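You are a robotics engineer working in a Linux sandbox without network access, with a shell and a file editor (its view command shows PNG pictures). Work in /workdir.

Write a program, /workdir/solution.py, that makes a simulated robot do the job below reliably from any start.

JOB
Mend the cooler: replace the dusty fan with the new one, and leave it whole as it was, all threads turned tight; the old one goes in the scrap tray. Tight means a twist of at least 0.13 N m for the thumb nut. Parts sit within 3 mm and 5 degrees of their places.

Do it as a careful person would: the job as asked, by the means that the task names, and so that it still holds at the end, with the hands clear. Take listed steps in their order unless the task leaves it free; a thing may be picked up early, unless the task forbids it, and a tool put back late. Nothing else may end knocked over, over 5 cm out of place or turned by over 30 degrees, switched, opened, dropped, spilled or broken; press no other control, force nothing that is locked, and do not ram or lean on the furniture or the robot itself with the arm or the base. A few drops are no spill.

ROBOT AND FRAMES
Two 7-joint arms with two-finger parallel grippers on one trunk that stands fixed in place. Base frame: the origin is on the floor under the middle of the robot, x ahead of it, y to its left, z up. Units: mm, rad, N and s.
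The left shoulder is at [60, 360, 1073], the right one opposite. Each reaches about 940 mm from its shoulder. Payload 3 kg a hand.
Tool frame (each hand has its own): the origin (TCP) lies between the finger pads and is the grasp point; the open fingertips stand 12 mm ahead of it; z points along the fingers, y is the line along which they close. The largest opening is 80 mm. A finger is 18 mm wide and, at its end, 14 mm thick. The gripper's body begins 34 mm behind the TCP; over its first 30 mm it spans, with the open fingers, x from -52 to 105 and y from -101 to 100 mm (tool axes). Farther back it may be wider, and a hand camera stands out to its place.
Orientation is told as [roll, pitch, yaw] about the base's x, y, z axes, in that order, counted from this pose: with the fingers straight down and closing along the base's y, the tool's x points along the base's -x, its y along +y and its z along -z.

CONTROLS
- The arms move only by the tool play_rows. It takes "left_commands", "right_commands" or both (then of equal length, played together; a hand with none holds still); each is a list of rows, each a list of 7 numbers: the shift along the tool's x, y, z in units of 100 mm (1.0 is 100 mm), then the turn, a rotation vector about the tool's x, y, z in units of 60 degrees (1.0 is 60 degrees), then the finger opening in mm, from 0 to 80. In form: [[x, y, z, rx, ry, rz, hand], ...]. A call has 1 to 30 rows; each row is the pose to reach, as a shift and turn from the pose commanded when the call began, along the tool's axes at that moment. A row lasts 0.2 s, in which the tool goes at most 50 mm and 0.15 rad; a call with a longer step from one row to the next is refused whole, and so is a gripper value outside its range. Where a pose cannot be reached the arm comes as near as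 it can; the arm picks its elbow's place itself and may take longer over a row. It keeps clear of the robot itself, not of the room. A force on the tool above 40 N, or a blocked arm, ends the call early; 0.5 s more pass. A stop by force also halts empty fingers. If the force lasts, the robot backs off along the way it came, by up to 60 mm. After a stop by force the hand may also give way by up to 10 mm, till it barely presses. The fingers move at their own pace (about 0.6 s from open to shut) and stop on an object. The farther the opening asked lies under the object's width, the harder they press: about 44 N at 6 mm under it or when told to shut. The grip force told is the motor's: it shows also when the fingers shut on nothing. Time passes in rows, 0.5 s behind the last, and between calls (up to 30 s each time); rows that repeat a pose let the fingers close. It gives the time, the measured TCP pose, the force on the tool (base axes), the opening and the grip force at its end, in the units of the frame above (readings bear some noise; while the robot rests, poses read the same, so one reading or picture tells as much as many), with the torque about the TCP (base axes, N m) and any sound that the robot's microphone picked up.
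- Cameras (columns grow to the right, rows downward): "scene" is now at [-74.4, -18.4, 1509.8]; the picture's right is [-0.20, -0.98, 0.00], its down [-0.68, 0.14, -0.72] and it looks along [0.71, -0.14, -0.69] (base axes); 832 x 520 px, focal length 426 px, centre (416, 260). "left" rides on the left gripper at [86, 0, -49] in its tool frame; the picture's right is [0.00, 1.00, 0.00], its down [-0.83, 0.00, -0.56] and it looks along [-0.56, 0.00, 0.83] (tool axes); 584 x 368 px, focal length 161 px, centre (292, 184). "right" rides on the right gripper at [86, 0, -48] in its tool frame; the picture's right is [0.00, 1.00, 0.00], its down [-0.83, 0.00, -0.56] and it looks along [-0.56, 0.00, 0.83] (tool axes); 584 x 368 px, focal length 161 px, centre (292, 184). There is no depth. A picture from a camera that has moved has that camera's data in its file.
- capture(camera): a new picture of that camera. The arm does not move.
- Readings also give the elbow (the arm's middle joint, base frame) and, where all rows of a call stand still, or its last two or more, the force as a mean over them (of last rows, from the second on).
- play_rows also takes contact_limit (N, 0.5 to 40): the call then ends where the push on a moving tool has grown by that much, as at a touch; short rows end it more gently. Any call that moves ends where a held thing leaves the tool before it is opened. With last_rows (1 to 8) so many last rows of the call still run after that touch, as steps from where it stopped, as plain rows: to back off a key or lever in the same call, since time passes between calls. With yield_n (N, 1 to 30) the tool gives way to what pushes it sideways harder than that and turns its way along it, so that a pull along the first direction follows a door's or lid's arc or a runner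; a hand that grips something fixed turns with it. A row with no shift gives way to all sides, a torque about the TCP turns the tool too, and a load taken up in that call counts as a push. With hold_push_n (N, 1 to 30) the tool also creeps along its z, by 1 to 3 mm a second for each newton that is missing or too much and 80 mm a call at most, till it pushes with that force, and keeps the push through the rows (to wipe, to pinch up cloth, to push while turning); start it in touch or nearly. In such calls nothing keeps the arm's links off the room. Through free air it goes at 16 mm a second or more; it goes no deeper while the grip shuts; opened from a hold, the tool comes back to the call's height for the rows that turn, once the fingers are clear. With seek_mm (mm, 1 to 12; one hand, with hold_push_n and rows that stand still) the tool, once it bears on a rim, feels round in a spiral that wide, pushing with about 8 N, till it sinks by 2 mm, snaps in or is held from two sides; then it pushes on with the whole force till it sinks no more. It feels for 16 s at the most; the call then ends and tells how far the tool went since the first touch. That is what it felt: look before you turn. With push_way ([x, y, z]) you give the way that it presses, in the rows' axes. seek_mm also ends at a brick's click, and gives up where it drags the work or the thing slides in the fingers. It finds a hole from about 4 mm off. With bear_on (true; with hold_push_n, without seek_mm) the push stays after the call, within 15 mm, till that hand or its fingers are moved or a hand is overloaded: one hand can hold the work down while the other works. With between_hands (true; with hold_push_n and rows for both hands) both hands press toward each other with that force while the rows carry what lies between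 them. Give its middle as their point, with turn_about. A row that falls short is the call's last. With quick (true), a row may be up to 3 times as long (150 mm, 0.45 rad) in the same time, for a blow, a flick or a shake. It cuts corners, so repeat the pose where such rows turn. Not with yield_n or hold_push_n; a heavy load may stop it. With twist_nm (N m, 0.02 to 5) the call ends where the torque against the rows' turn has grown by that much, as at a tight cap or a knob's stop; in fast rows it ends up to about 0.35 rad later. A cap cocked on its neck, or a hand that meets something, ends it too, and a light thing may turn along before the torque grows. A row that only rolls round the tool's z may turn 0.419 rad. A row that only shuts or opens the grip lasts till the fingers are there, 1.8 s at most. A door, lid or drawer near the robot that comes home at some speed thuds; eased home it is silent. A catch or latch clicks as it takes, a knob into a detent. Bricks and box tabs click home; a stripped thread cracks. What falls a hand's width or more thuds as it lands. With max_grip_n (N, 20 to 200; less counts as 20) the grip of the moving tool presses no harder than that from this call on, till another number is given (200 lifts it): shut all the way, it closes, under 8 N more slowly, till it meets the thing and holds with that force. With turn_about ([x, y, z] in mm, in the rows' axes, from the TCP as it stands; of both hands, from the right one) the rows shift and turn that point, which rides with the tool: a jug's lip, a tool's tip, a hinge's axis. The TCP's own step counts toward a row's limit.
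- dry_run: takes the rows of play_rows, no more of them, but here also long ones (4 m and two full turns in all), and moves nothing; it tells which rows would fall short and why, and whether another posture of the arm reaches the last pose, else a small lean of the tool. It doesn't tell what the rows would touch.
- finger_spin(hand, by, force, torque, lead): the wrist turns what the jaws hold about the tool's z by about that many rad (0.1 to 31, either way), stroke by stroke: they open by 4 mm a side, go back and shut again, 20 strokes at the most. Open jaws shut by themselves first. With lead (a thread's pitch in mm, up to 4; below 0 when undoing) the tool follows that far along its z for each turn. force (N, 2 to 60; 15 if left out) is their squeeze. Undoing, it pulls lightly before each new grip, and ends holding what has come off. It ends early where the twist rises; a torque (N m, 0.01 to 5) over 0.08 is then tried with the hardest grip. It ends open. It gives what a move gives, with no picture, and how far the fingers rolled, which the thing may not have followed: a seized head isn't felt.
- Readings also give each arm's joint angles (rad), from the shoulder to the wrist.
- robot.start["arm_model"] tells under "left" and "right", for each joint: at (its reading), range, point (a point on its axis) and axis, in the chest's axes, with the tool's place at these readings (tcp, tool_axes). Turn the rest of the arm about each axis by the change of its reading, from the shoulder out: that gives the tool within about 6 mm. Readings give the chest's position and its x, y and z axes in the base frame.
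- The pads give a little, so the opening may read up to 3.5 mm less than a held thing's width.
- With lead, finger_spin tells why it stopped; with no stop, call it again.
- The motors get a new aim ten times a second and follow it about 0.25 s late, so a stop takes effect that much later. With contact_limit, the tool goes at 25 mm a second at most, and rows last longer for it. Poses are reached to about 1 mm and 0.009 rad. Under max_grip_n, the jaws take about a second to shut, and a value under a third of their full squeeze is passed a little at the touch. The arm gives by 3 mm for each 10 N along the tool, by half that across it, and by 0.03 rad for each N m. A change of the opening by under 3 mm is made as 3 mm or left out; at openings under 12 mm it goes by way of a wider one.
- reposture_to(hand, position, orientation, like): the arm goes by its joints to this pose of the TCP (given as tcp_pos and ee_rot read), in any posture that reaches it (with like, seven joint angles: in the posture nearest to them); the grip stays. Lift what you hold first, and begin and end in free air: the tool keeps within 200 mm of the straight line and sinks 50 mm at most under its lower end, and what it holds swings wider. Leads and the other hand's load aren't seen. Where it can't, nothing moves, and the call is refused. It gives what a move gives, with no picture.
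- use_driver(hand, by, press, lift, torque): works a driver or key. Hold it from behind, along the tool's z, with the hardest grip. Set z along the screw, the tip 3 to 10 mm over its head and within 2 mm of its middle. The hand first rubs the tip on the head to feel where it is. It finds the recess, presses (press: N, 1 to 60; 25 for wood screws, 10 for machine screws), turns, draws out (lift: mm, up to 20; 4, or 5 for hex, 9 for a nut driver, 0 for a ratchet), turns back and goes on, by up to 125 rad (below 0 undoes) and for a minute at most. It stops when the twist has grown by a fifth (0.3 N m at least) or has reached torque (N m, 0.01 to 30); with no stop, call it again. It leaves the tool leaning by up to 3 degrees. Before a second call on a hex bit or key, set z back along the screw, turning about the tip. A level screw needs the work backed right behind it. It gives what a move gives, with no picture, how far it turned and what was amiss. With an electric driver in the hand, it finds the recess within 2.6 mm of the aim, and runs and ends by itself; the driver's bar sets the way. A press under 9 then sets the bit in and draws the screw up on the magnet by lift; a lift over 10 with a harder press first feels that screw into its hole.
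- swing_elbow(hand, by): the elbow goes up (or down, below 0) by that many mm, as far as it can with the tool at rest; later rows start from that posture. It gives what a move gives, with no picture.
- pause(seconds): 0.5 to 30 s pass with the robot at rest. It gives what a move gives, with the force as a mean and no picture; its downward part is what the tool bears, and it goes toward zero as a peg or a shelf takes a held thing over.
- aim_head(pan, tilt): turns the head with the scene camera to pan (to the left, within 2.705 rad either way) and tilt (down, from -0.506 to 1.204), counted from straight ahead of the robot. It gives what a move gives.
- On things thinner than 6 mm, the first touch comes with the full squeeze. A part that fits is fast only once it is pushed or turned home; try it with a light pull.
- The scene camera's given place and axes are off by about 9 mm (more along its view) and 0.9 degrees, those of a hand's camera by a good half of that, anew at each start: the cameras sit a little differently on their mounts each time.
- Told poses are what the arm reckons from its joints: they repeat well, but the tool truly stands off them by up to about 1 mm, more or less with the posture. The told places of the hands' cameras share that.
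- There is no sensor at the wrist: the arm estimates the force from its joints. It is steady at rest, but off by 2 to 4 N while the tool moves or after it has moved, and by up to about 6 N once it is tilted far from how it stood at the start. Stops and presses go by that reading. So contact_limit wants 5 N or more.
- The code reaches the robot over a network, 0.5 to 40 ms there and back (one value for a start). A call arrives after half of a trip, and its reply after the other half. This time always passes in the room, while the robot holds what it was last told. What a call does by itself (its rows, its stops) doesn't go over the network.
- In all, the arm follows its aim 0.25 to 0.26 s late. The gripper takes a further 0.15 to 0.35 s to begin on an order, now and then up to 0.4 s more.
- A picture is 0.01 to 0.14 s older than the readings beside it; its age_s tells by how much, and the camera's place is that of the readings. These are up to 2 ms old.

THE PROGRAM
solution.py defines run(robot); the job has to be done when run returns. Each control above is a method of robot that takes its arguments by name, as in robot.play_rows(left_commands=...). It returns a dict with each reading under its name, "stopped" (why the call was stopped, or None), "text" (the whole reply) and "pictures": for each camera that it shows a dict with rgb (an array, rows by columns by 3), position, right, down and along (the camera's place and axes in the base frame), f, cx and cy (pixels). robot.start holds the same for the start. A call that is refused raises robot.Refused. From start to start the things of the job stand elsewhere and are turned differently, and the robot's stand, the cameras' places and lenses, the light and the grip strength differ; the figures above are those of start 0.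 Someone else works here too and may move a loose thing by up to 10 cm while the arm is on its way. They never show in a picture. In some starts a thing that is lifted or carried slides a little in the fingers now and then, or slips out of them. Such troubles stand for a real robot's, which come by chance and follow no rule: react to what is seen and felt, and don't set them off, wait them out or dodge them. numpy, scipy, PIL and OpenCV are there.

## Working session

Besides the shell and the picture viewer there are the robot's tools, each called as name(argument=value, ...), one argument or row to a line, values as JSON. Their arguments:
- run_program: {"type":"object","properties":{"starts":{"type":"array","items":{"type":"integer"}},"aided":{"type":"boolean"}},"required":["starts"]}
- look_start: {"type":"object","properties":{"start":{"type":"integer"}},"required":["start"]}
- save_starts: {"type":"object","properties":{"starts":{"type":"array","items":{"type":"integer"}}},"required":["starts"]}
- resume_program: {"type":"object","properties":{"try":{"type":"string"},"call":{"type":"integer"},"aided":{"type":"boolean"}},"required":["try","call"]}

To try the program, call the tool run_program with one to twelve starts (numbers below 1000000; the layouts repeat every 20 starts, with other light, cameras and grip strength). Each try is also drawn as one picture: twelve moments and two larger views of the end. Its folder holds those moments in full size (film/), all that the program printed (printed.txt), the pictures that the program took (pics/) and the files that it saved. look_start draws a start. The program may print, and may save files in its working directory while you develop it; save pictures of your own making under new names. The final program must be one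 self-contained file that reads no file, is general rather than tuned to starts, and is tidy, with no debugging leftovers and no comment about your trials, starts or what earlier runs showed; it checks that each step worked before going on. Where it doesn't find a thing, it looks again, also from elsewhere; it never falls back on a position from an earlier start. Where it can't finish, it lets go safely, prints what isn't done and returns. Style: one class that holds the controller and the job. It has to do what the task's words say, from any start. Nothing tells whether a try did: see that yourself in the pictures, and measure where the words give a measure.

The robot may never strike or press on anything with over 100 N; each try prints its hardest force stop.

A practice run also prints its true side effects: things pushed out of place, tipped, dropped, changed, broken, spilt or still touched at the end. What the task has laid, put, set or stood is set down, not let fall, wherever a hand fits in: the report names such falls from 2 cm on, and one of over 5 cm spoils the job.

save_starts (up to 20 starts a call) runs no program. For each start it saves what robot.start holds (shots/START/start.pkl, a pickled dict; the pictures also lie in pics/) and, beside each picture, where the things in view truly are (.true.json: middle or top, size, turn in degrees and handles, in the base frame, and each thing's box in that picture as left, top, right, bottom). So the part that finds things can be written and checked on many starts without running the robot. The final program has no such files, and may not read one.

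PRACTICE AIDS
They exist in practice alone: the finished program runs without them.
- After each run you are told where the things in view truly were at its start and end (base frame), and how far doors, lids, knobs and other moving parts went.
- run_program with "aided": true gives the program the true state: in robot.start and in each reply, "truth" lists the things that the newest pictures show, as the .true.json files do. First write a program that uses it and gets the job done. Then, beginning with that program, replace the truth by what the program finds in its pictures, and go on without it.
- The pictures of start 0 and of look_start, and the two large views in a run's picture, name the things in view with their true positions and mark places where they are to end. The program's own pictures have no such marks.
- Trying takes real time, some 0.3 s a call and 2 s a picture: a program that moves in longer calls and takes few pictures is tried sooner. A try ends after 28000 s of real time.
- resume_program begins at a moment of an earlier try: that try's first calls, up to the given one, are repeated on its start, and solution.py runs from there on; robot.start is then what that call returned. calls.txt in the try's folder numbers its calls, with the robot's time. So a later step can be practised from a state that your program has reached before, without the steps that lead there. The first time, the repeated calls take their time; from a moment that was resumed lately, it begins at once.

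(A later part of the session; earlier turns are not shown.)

View /workdir/v/sc0.png

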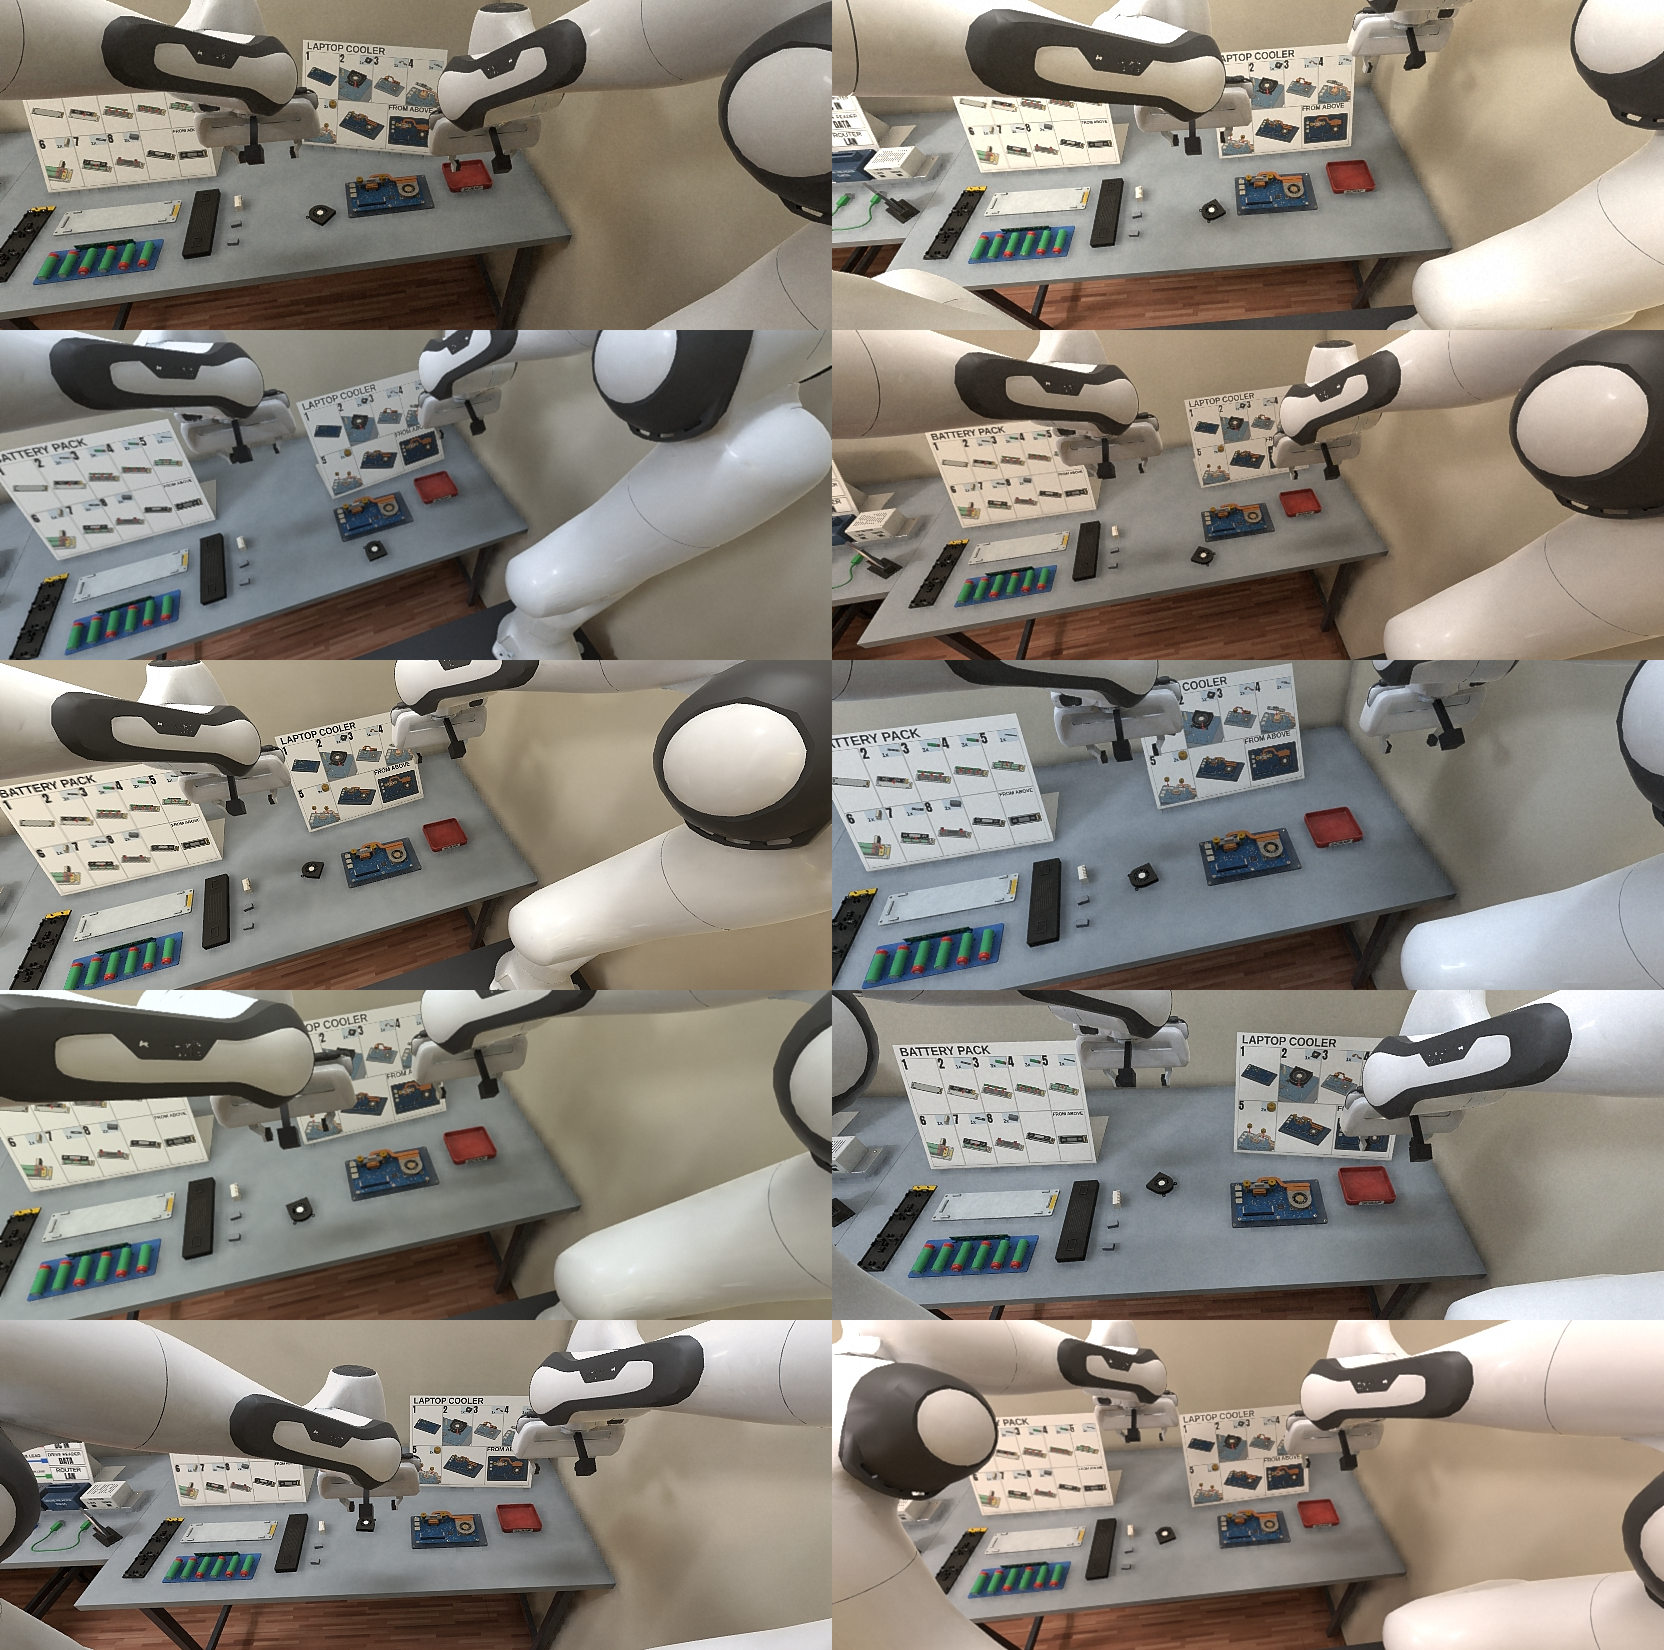

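View /workdir/v/sc10.png

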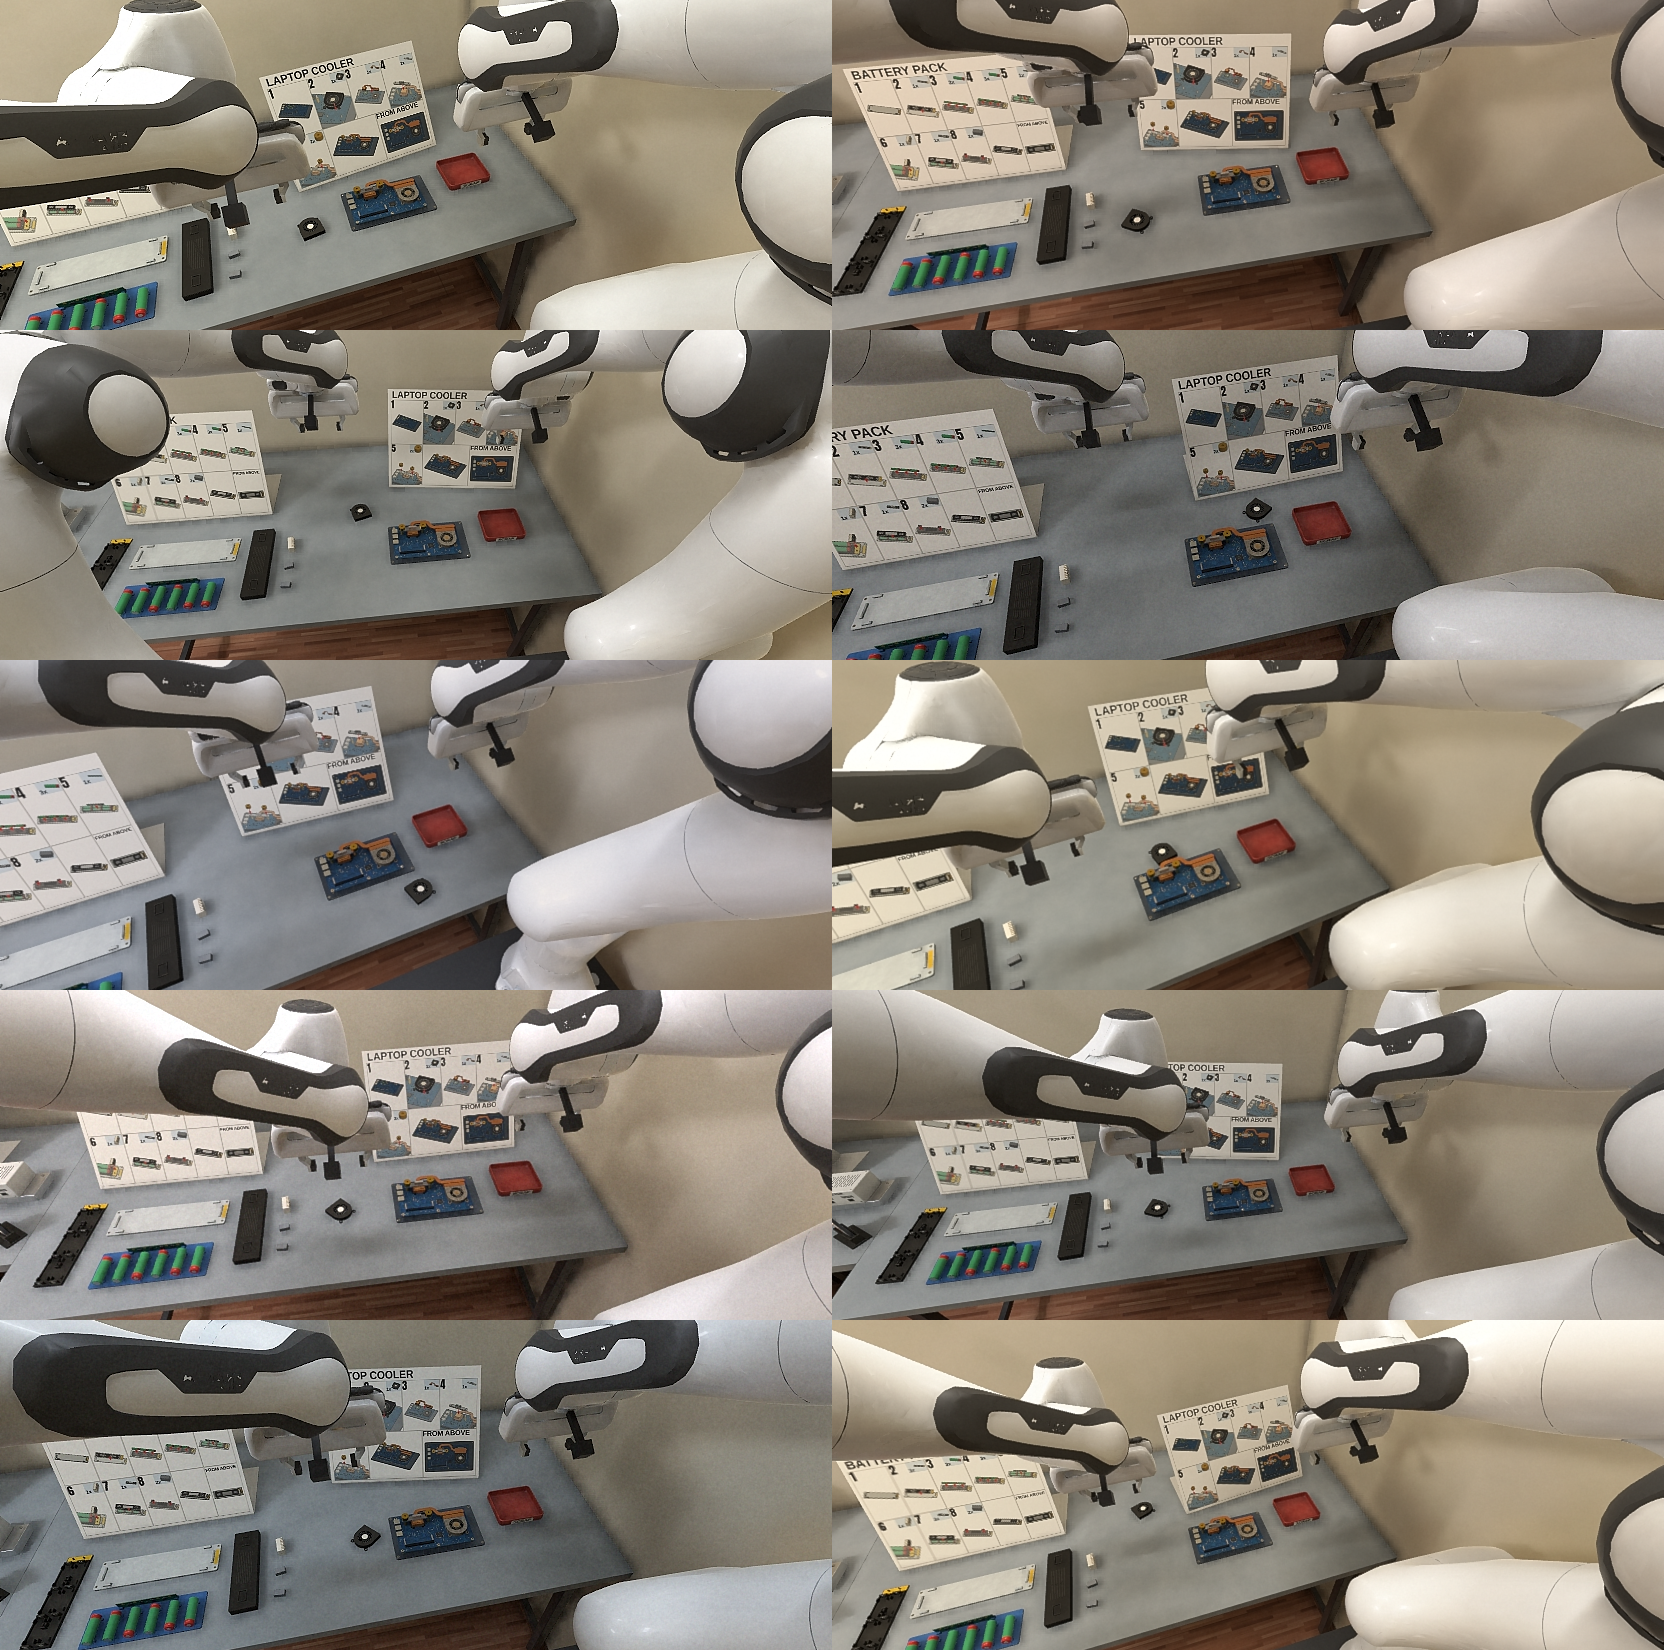

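```bash
cd /workdir; mkdir -p dev; cat > dev/base.py <<'EOF'
import numpy as np, pickle
from scipy.spatial.transform import Rotation as Rot
R0=np.diag([-1.,1,-1])
def rpy(r,p,y): return Rot.from_euler('xyz',[r,p,y]).as_matrix()@R0
class Ctl:
    def __init__(s,robot):
        s.r=robot; s.last=robot.start; s.cmd={}; s.grip={}
        for h in('left','right'):
            s.cmd[h]=s.pose(h); s.grip[h]=s.last[h+'_width']
        s.shots=[]
    def pose(s,h): return np.array(s.last[h+'_tcp_pos'],float), rpy(*s.last[h+'_ee_rot'])
    def rows(s,h,p,R,g,step=45,ang=0.14,n=None):
        p0,Q=s.cmd[h]; d=Q.T@(np.array(p,float)-p0); w=Rot.from_matrix(Q.T@R).as_rotvec()
        n=n or int(max(1,np.ceil(np.linalg.norm(d)/step),np.ceil(np.linalg.norm(w)/ang)))
        return [[*(d*k/n/100),*(w*k/n/(np.pi/3)),g] for k in range(1,n+1)]
    def move(s,h,p,R=None,g=None,step=45,hold=0,**kw):
        R=s.cmd[h][1] if R is None else R
        g=s.grip[h] if g is None else g
        rows=s.rows(h,p,R,g,step)
        rows+= [rows[-1]]*hold
        rows=[[float(x) for x in r] for r in rows]
        s.last=s.r.play_rows(**{h+'_commands':rows},**kw); s.grip[h]=g
        s.cmd[h]=(np.array(p,float),R)
        if s.last['stopped']: s.cmd[h]=s.pose(h)
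        print('move',h,np.round(p,1),'->',s.last[h+'_tcp_pos'],s.last[h+'_ee_rot'],'F',s.last[h+'_wrist_force'],'M',s.last[h+'_moment'],'w',s.last[h+'_width'],s.last[h+'_finger_force'],'stop',s.last['stopped'],'t',s.last['time_s'],list(s.last.get('pictures',{})))
        return s.last
    def snap(s,c,tag=''):
        o=s.r.capture(camera=c); p=dict(o['pictures'][c]); p['tag']=tag; p['cam']=c
        p['tcp']=s.pose(c) if c!='scene' else None
        p['truth']=o.get('truth')
        s.shots.append(p); pickle.dump(s.shots,open('shots.pkl','wb')); return p
EOF
cat dev/base.py > solution.py; cat >> solution.py <<'EOF'
def run(robot):
    c=Ctl(robot); H='right'
    c.move('left',[400,350,1080],rpy(0,0,0))
    print(c.last['text'])
    print(c.last.keys())
    c.snap('scene')
    # leaflet
    for y in(-70,-172,-270):
        c.move(H,[640,y,930],rpy(0,-0.55,0)); c.snap(H,'leaf')
    for y in(-270,-172,-70):
        c.move(H,[625,y,850],rpy(0,-0.55,0)); c.snap(H,'leaf')
    c.move(H,[540,-120,900],rpy(0,0,0)); c.snap(H,'b')
    c.move(H,[560,-120,860],rpy(0,0.4,0)); c.snap(H,'b')
    for (x,y,z,yaw) in [(540,-78,810,0),(520,-172,805,0),(560,-172,805,0),(580,-78,805,0),(540,-78,810,1.57),(540,-172,810,1.57),(540,-120,810,0),(540,-172,810,-1.57),(540,-78,810,-1.57)]:
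        c.move(H,[x,y,z],rpy(0,0,yaw)); c.snap(H,'b')
    c.move(H,[500,-60,850],rpy(0,0,0))
    c.move(H,[463,60,800],rpy(0,0,0)); c.snap(H,'f')
    c.move(H,[490,60,780],rpy(0,0,0)); c.snap(H,'f')
    c.move(H,[463,60,775],rpy(0,0,1.57)); c.snap(H,'f')
    c.move(H,[463,60,900],rpy(0,0,0))
    print(c.last['text'])
EOF
```

```text
(no output)
```

run_program(
  starts=[1],
  aided=true,
)

```text
start 1: the program ran to its end; ended at 41 s after 44 calls; force stops 0; side effects: none; picture: runs/002_start1/film.png
truly, at the start (base frame, mm): new fan middle [463.0, 60.0, 746.0], turned -150.0 degrees; copper heat pipe middle [548.0, -131.0, 762.0], turned -90.0 degrees; clamp bar middle [540.0, -78.0, 777.0], turned -90.0 degrees; thumb nut middle [540.0, -48.0, 781.0], turned -90.0 degrees; thumb nut middle [540.0, -108.0, 781.0], turned -90.0 degrees; dusty fan middle [504.0, -172.0, 760.0], turned -90.0 degrees; scrap tray top [547.0, -345.0, 744.0], turned -90.0 degrees; scrap tray middle [547.0, -345.0, 751.0], turned -90.0 degrees; leaflet middle [766.0, -172.0, 873.0], turned -88.0 degrees; rubber foot middle [407.0, 265.0, 746.0], turned -95.0 degrees; rubber foot middle [467.0, 265.0, 746.0], turned -81.0 degrees; plug block middle [537.0, 265.0, 750.0], turned -82.0 degrees; battery cover middle [487.0, 345.0, 750.0], turned 2.0 degrees
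truly, at the end (base frame, mm): new fan middle [463.0, 60.0, 746.0], turned -150.0 degrees; copper heat pipe middle [548.0, -131.0, 762.0], turned -90.0 degrees; clamp bar middle [540.0, -78.0, 777.0], turned -90.0 degrees; thumb nut middle [540.0, -48.0, 781.0], turned -90.0 degrees; thumb nut middle [540.0, -108.0, 781.0], turned -90.0 degrees; dusty fan middle [504.0, -172.0, 760.0], turned -90.0 degrees; scrap tray top [547.0, -345.0, 744.0], turned -90.0 degrees; rubber foot middle [467.0, 265.0, 746.0], turned -81.0 degrees; rubber foot middle [407.0, 265.0, 746.0], turned -95.0 degrees; plug block middle [537.0, 265.0, 750.0], turned -82.0 degrees; battery cover middle [487.0, 345.0, 750.0], turned 2.0 degrees; battery cell middle [395.0, 450.0, 753.0], turned -180.0 degrees; leaflet middle [766.0, -172.0, 873.0], turned -88.0 degrees; protection board middle [442.0, 550.0, 753.0], turned -90.0 degrees; cell holder middle [403.0, 550.0, 745.0], turned -90.0 degrees; scrap tray middle [547.0, -345.0, 751.0], turned -90.0 degrees
  805] -> [559.6, -171.9, 805.2] [-0.002, 0.008, 0.004] F [-1.3, -0.6, 1.4] M [-0.13, -0.13, -0.03] w 79.9 0.0 stop None t 15.2 []
move right [580 -78 805] -> [580.1, -78.0, 804.8] [0.002, 0.0, 0.0] F [-1.7, 0.0, 1.1] M [-0.02, -0.18, 0.09] w 79.9 0.0 stop None t 16.4 []
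move right [540 -78 810] -> [539.8, -77.3, 810.0] [-0.005, -0.002, 1.574] F [0.7, 1.6, 1.8] M [-0.09, 0.17, -0.05] w 79.9 0.1 stop None t 19.4 []
move right [ 540 -172  810] -> [540.0, -171.8, 810.0] [-0.004, -0.002, 1.571] F [0.1, 0.7, 0.7] M [-0.25, 0.09, 0.07] w 79.9 0.1 stop None t 21.3 []
move right [ 540 -120  810] -> [540.3, -120.0, 809.8] [0.003, -0.003, 0.003] F [-0.2, 0.6, 0.3] M [-0.18, 0.08, -0.06] w 79.9 0.0 stop None t 25.0 []
move right [ 540 -172  810] -> [539.4, -172.1, 810.5] [0.0, 0.001, -1.571] F [-0.5, 2.0, 1.4] M [-0.27, 0.17, -0.02] w 79.9 0.2 stop None t 27.9 []
move right [540 -78 810] -> [540.0, -79.0, 810.1] [-0.002, 0.0, -1.569] F [0.5, 1.0, 0.8] M [-0.18, 0.2, 0.05] w 79.9 0.0 stop None t 29.1 []
move right [500 -60 850] -> [499.7, -60.0, 850.9] [0.0, 0.002, 0.002] F [-0.9, 0.3, -0.6] M [-0.08, -0.01, -0.15] w 79.9 0.1 stop None t 32.1 []
move right [463  60 800] -> [463.3, 59.9, 800.2] [-0.004, 0.004, 0.002] F [0.3, 0.8, 1.4] M [-0.09, 0.12, 0.09] w 79.9 0.1 stop None t 33.4 []
move right [490  60 780] -> [490.0, 60.7, 780.7] [0.0, 0.005, 0.004] F [-0.7, 1.0, 1.1] M [-0.12, -0.01, -0.11] w 79.9 0.2 stop None t 34.2 []
move right [463  60 775] -> [463.1, 59.6, 775.2] [0.002, 0.0, 1.571] F [-0.7, -0.3, 0.8] M [-0.01, -0.09, 0.03] w 79.9 0.1 stop None t 37.1 []
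move right [463  60 900] -> [463.0, 59.5, 900.8] [0.002, 0.0, 0.0] F [-1.0, 0.7, 1.2] M [-0.25, 0.07, -0.01] w 79.9 0.0 stop None t 40.8 []
time_s: 40.8
left_tcp_pos: [399.8, 349.9, 1080.1]
left_ee_rot: [0.0, 0.002, 0.0]
left_wrist_force: [-0.6, 1.3, -0.3]
left_moment: [0.04, 0.01, -0.19]
left_width: 79.9
left_finger_force: 0.1
left_joint angles: [0.283, -0.686, -0.229, 2.667, -0.157, 1.155, 0.168]
left_elbow: [-67.0, 415.9, 1368.1]
right_tcp_pos: [463.0, 59.5, 900.8]
right_ee_rot: [0.002, 0.0, 0.0]
right_wrist_force: [-1.0, 0.7, 1.2]
right_moment: [-0.25, 0.07, -0.01]
right_width: 79.9
right_finger_force: 0.0
right_joint angles: [0.656, 0.335, 0.15, 2.1, -0.075, 0.71, 0.857]
right_elbow: [196.0, -240.2, 1344.9]
right joints allow a turn about the tool's z of: [1.396, -5.061]
chest position: [-0.1, 0.0, 1072.9]
chest axes: [[1.0, 0.0, 0.0], [0.0, 1.0, 0.0], [0.0, 0.0, 1.0]]
head pan, tilt: [-0.079, 0.915]
```

```bash
cd /workdir; ls -R runs/002_start1 | head -80; cat runs/002_start1/printed.txt | head -60; cat runs/002_start1/calls.txt | head
```

```text
runs/002_start1:
calls.txt
film
film.png
pics
printed.txt
shots.pkl
solution.py

runs/002_start1/film:
00_0s.png
01_2s.png
02_2s.png
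03_7s.png
04_13s.png
05_19s.png
06_19s.png
07_25s.png
08_32s.png
09_41s.png
10_41s.png
11_41s.png

runs/002_start1/pics:
000_left.json
000_left.png
000_right.json
000_right.png
000_scene.json
000_scene.png
002_scene.json
002_scene.png
004_right.json
004_right.png
006_right.json
006_right.png
008_right.json
008_right.png
011_right.json
011_right.png
013_right.json
013_right.png
015_right.json
015_right.png
017_right.json
017_right.png
019_right.json
019_right.png
022_right.json
022_right.png
024_right.json
024_right.png
026_right.json
026_right.png
028_right.json
028_right.png
031_right.json
031_right.png
033_right.json
033_right.png
036_right.json
036_right.png
038_right.json
038_right.png
040_right.json
040_right.png
044_right.json
044_right.png
046_right.json
046_right.png
048_right.json
048_right.png
move left [ 400  350 1080] -> [400.2, 350.5, 1080.2] [-0.005, 0.002, 0.0] F [-2.1, 0.4, 0.7] M [-0.03, -0.35, -0.17] w 79.9 0.0 stop None t 2.0 []
time_s: 2.0
left_tcp_pos: [400.2, 350.5, 1080.2]
left_ee_rot: [-0.005, 0.002, 0.0]
left_wrist_force: [-2.1, 0.4, 0.7]
left_moment: [-0.03, -0.35, -0.17]
left_width: 79.9
left_finger_force: 0.0
left_joint angles: [0.284, -0.686, -0.234, 2.665, -0.155, 1.154, 0.164]
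left_elbow: [-67.1, 416.9, 1368.1]
right_tcp_pos: [583.2, -367.2, 1081.0]
right_ee_rot: [0.0, 0.0, 0.0]
right_wrist_force: [-0.6, 0.9, 1.7]
right_moment: [-0.23, -0.08, 0.09]
right_width: 79.9
right_finger_force: 0.0
right_joint angles: [-0.017, -0.079, 0.003, 2.136, 0.002, 1.084, -0.014]
right_elbow: [117.0, -360.9, 1394.9]
left joints allow a turn about the tool's z of: [4.712, -2.967]
chest position: [0.0, 0.0, 1072.9]
chest axes: [[1.0, 0.0001, -0.0001], [-0.0001, 1.0, 0.0], [0.0001, 0.0, 1.0]]
head pan, tilt: [-0.079, 0.915]
dict_keys(['stopped', 'text', 'time_s', 'left_tcp_pos', 'left_ee_rot', 'left_wrist_force', 'left_moment', 'left_width', 'left_finger_force', 'left_joint angles', 'left_elbow', 'right_tcp_pos', 'right_ee_rot', 'right_wrist_force', 'right_moment', 'right_width', 'right_finger_force', 'right_joint angles', 'right_elbow', "left joints allow a turn about the tool's z of", 'chest position', 'chest axes', 'head pan, tilt', 'truth', 'pictures'])
move right [640 -70 930] -> [639.7, -70.5, 930.2] [0.0, -0.547, 0.0] F [-3.2, -1.5, 2.6] M [0.02, 0.0, 0.03] w 79.9 0.1 stop None t 4.1 []
move right [ 640 -172  930] -> [639.4, -171.8, 929.7] [0.003, -0.548, 0.004] F [-1.6, 0.0, 1.3] M [-0.07, 0.13, -0.07] w 79.9 0.1 stop None t 5.2 []
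move right [ 640 -270  930] -> [640.0, -269.4, 930.4] [0.002, -0.547, 0.004] F [-2.9, 0.3, 1.8] M [-0.04, 0.08, -0.13] w 79.9 0.0 stop None t 6.4 []
move right [ 625 -270  850] -> [624.9, -269.8, 850.5] [0.005, -0.546, -0.002] F [-2.9, 0.1, 3.0] M [-0.16, 0.07, 0.02] w 79.9 0.0 stop None t 7.4 []
move right [ 625 -172  850] -> [625.1, -172.1, 850.3] [0.002, -0.546, -0.002] F [-2.2, -0.5, 2.4] M [-0.14, -0.02, -0.05] w 79.9 0.0 stop None t 8.6 []
move right [625 -70 850] -> [624.9, -69.6, 850.2] [0.002, -0.546, -0.002] F [-2.2, -1.0, 3.2] M [-0.06, -0.02, 0.02] w 79.9 0.0 stop None t 9.7 []
move right [ 540 -120  900] -> [539.8, -120.0, 900.1] [0.002, -0.002, 0.005] F [-1.1, 1.3, 1.2] M [-0.14, 0.18, -0.05] w 79.9 0.0 stop None t 11.0 []
move right [ 560 -120  860] -> [559.7, -119.8, 860.5] [0.002, 0.398, 0.0] F [0.3, 1.2, 0.0] M [-0.28, 0.14, -0.07] w 79.9 0.0 stop None t 12.2 []
move right [540 -78 810] -> [540.2, -79.0, 810.3] [-0.002, 0.005, 0.0] F [0.6, -0.5, 1.0] M [0.01, 0.15, 0.1] w 79.9 0.2 stop None t 13.3 []
move right [ 520 -172  805] -> [519.9, -171.7, 805.3] [0.0, 0.003, 0.004] F [0.1, 0.6, 0.6] M [-0.17, 0.09, -0.04] w 79.9 0.0 stop None t 14.4 []
move right [ 560 -172  805] -> [559.6, -171.9, 805.2] [-0.002, 0.008, 0.004] F [-1.3, -0.6, 1.4] M [-0.13, -0.13, -0.03] w 79.9 0.0 stop None t 15.2 []
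move right [580 -78 805] -> [580.1, -78.0, 804.8] [0.002, 0.0, 0.0] F [-1.7, 0.0, 1.1] M [-0.02, -0.18, 0.09] w 79.9 0.0 stop None t 16.4 []
move right [540 -78 810] -> [539.8, -77.3, 810.0] [-0.005, -0.002, 1.574] F [0.7, 1.6, 1.8] M [-0.09, 0.17, -0.05] w 79.9 0.1 stop None t 19.4 []
move right [ 540 -172  810] -> [540.0, -171.8, 810.0] [-0.004, -0.002, 1.571] F [0.1, 0.7, 0.7] M [-0.25, 0.09, 0.07] w 79.9 0.1 stop None t 21.3 []
move right [ 540 -120  810] -> [540.3, -120.0, 809.8] [0.003, -0.003, 0.003] F [-0.2, 0.6, 0.3] M [-0.18, 0.08, -0.06] w 79.9 0.0 stop None t 25.0 []
move right [ 540 -172  810] -> [539.4, -172.1, 810.5] [0.0, 0.001, -1.571] F [-0.5, 2.0, 1.4] M [-0.27, 0.17, -0.02] w 79.9 0.2 stop None t 27.9 []
move right [540 -78 810] -> [540.0, -79.0, 810.1] [-0.002, 0.0, -1.569] F [0.5, 1.0, 0.8] M [-0.18, 0.2, 0.05] w 79.9 0.0 stop None t 29.1 []
move right [500 -60 850] -> [499.7, -60.0, 850.9] [0.0, 0.002, 0.002] F [-0.9, 0.3, -0.6] M [-0.08, -0.01, -0.15] w 79.9 0.1 stop None t 32.1 []
move right [463  60 800] -> [463.3, 59.9, 800.2] [-0.004, 0.004, 0.002] F [0.3, 0.8, 1.4] M [-0.09, 0.12, 0.09] w 79.9 0.1 stop None t 33.4 []
move right [490  60 780] -> [490.0, 60.7, 780.7] [0.0, 0.005, 0.004] F [-0.7, 1.0, 1.1] M [-0.12, -0.01, -0.11] w 79.9 0.2 stop None t 34.2 []
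move right [463  60 775] -> [463.1, 59.6, 775.2] [0.002, 0.0, 1.571] F [-0.7, -0.3, 0.8] M [-0.01, -0.09, 0.03] w 79.9 0.1 stop None t 37.1 []
move right [463  60 900] -> [463.0, 59.5, 900.8] [0.002, 0.0, 0.0] F [-1.0, 0.7, 1.2] M [-0.25, 0.07, -0.01] w 79.9 0.0 stop None t 40.8 []
time_s: 40.8
left_tcp_pos: [399.8, 349.9, 1080.1]
left_ee_rot: [0.0, 0.002, 0.0]
left_wrist_force: [-0.6, 1.3, -0.3]
left_moment: [0.04, 0.01, -0.19]
left_width: 79.9
left_finger_force: 0.1
left_joint angles: [0.283, -0.686, -0.229, 2.667, -0.157, 1.155, 0.168]
left_elbow: [-67.0, 415.9, 1368.1]
right_tcp_pos: [463.0, 59.5, 900.8]
right_ee_rot: [0.002, 0.0, 0.0]
right_wrist_force: [-1.0, 0.7, 1.2]
right_moment: [-0.25, 0.07, -0.01]
right_width: 79.9
right_finger_force: 0.0
1 2.0 s play_rows
2 2.0 s capture
3 4.1 s play_rows
4 4.1 s capture
5 5.2 s play_rows
6 5.2 s capture
7 6.4 s play_rows
8 6.4 s capture
9 7.4 s play_rows
10 7.4 s capture
```

View /workdir/runs/002_start1/film.png

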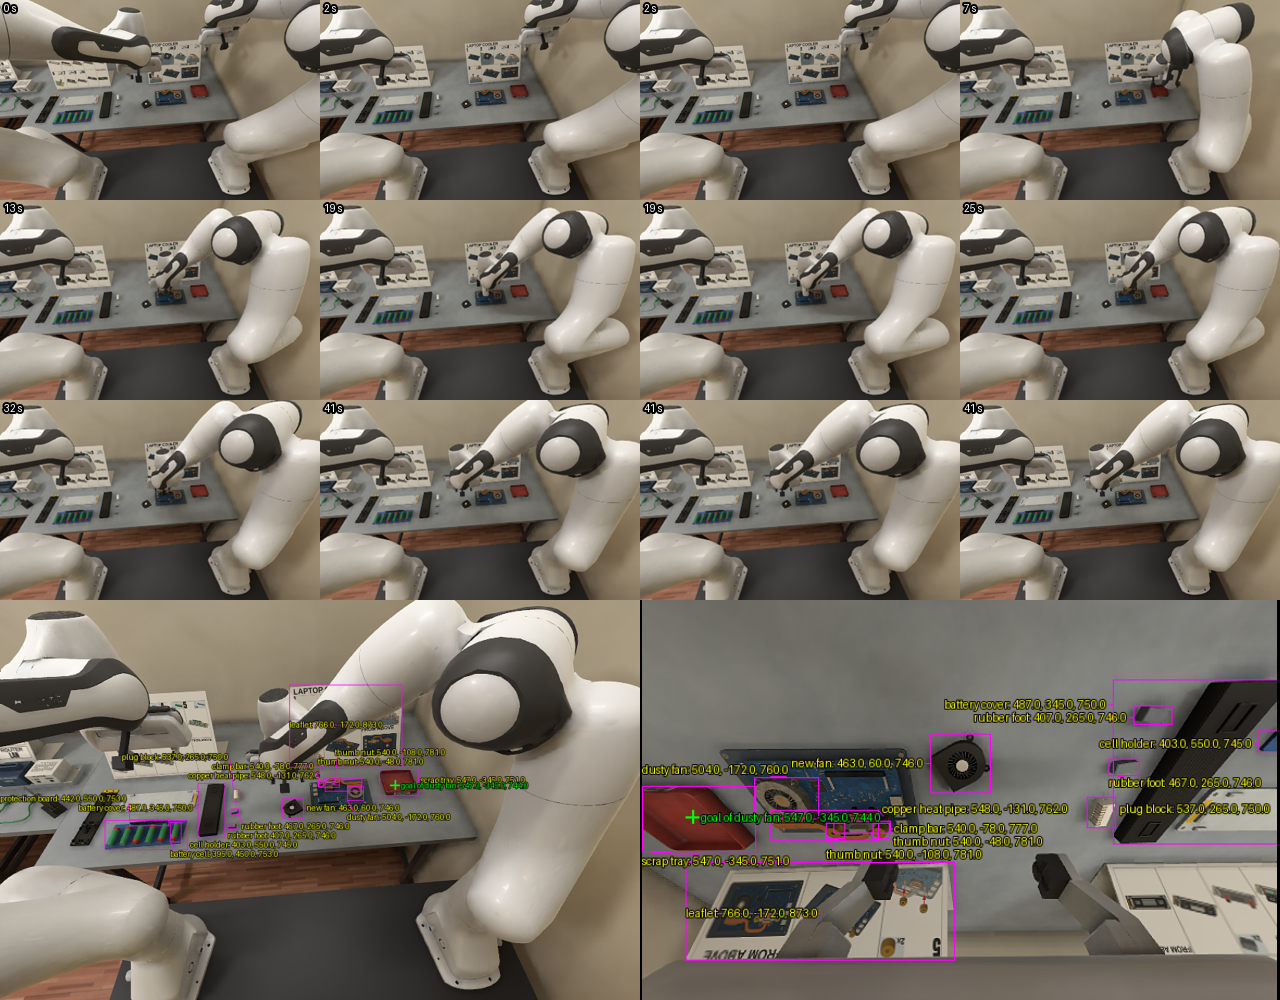

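```bash
cd /workdir; cat > dev/mont.py <<'EOF'
import sys,pickle,numpy as np,cv2
from PIL import Image
def mont(ims,cols,out,scale=1):
    ims=[cv2.resize(np.ascontiguousarray(i),None,fx=scale,fy=scale,interpolation=cv2.INTER_CUBIC) for i in ims]
    h=max(i.shape[0] for i in ims); w=max(i.shape[1] for i in ims)
    rows=-(-len(ims)//cols); W=np.zeros((rows*h,cols*w,3),np.uint8)
    for k,i in enumerate(ims):
        if i.ndim==2: i=np.dstack([i]*3)
        W[k//cols*h:k//cols*h+i.shape[0],k%cols*w:k%cols*w+i.shape[1]]=i
    Image.fromarray(W).save(out)
def ortho(p,z,x0,x1,y0,y1,res=0.25):
    xs=np.arange(x1,x0,-res); ys=np.arange(y1,y0,-res)
    X,Y=np.meshgrid(xs,ys,indexing='ij'); P=np.stack([X,Y,np.full_like(X,z)],-1)-p['position']
    d=P@p['along']; u=p['cx']+p['f']*(P@p['right'])/d; v=p['cy']+p['f']*(P@p['down'])/d
    return cv2.remap(p['rgb'],(u-.5).astype('f4'),(v-.5).astype('f4'),cv2.INTER_CUBIC)
EOF
python3 -c "
import sys; sys.path.insert(0,'dev')
from mont import *
S=pickle.load(open('runs/002_start1/shots.pkl','rb'))
mont([s['rgb'][::-1,::-1] for s in S[1:7]],2,'v/a.png',1.5)
mont([s['rgb'][::-1,::-1][60:330,90:500] for s in S[7:13]],2,'v/b.png',2.2)
mont([s['rgb'][::-1,::-1][60:330,90:500] for s in S[13:21]],2,'v/c.png',2)
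"
```

```text
(no output)
```

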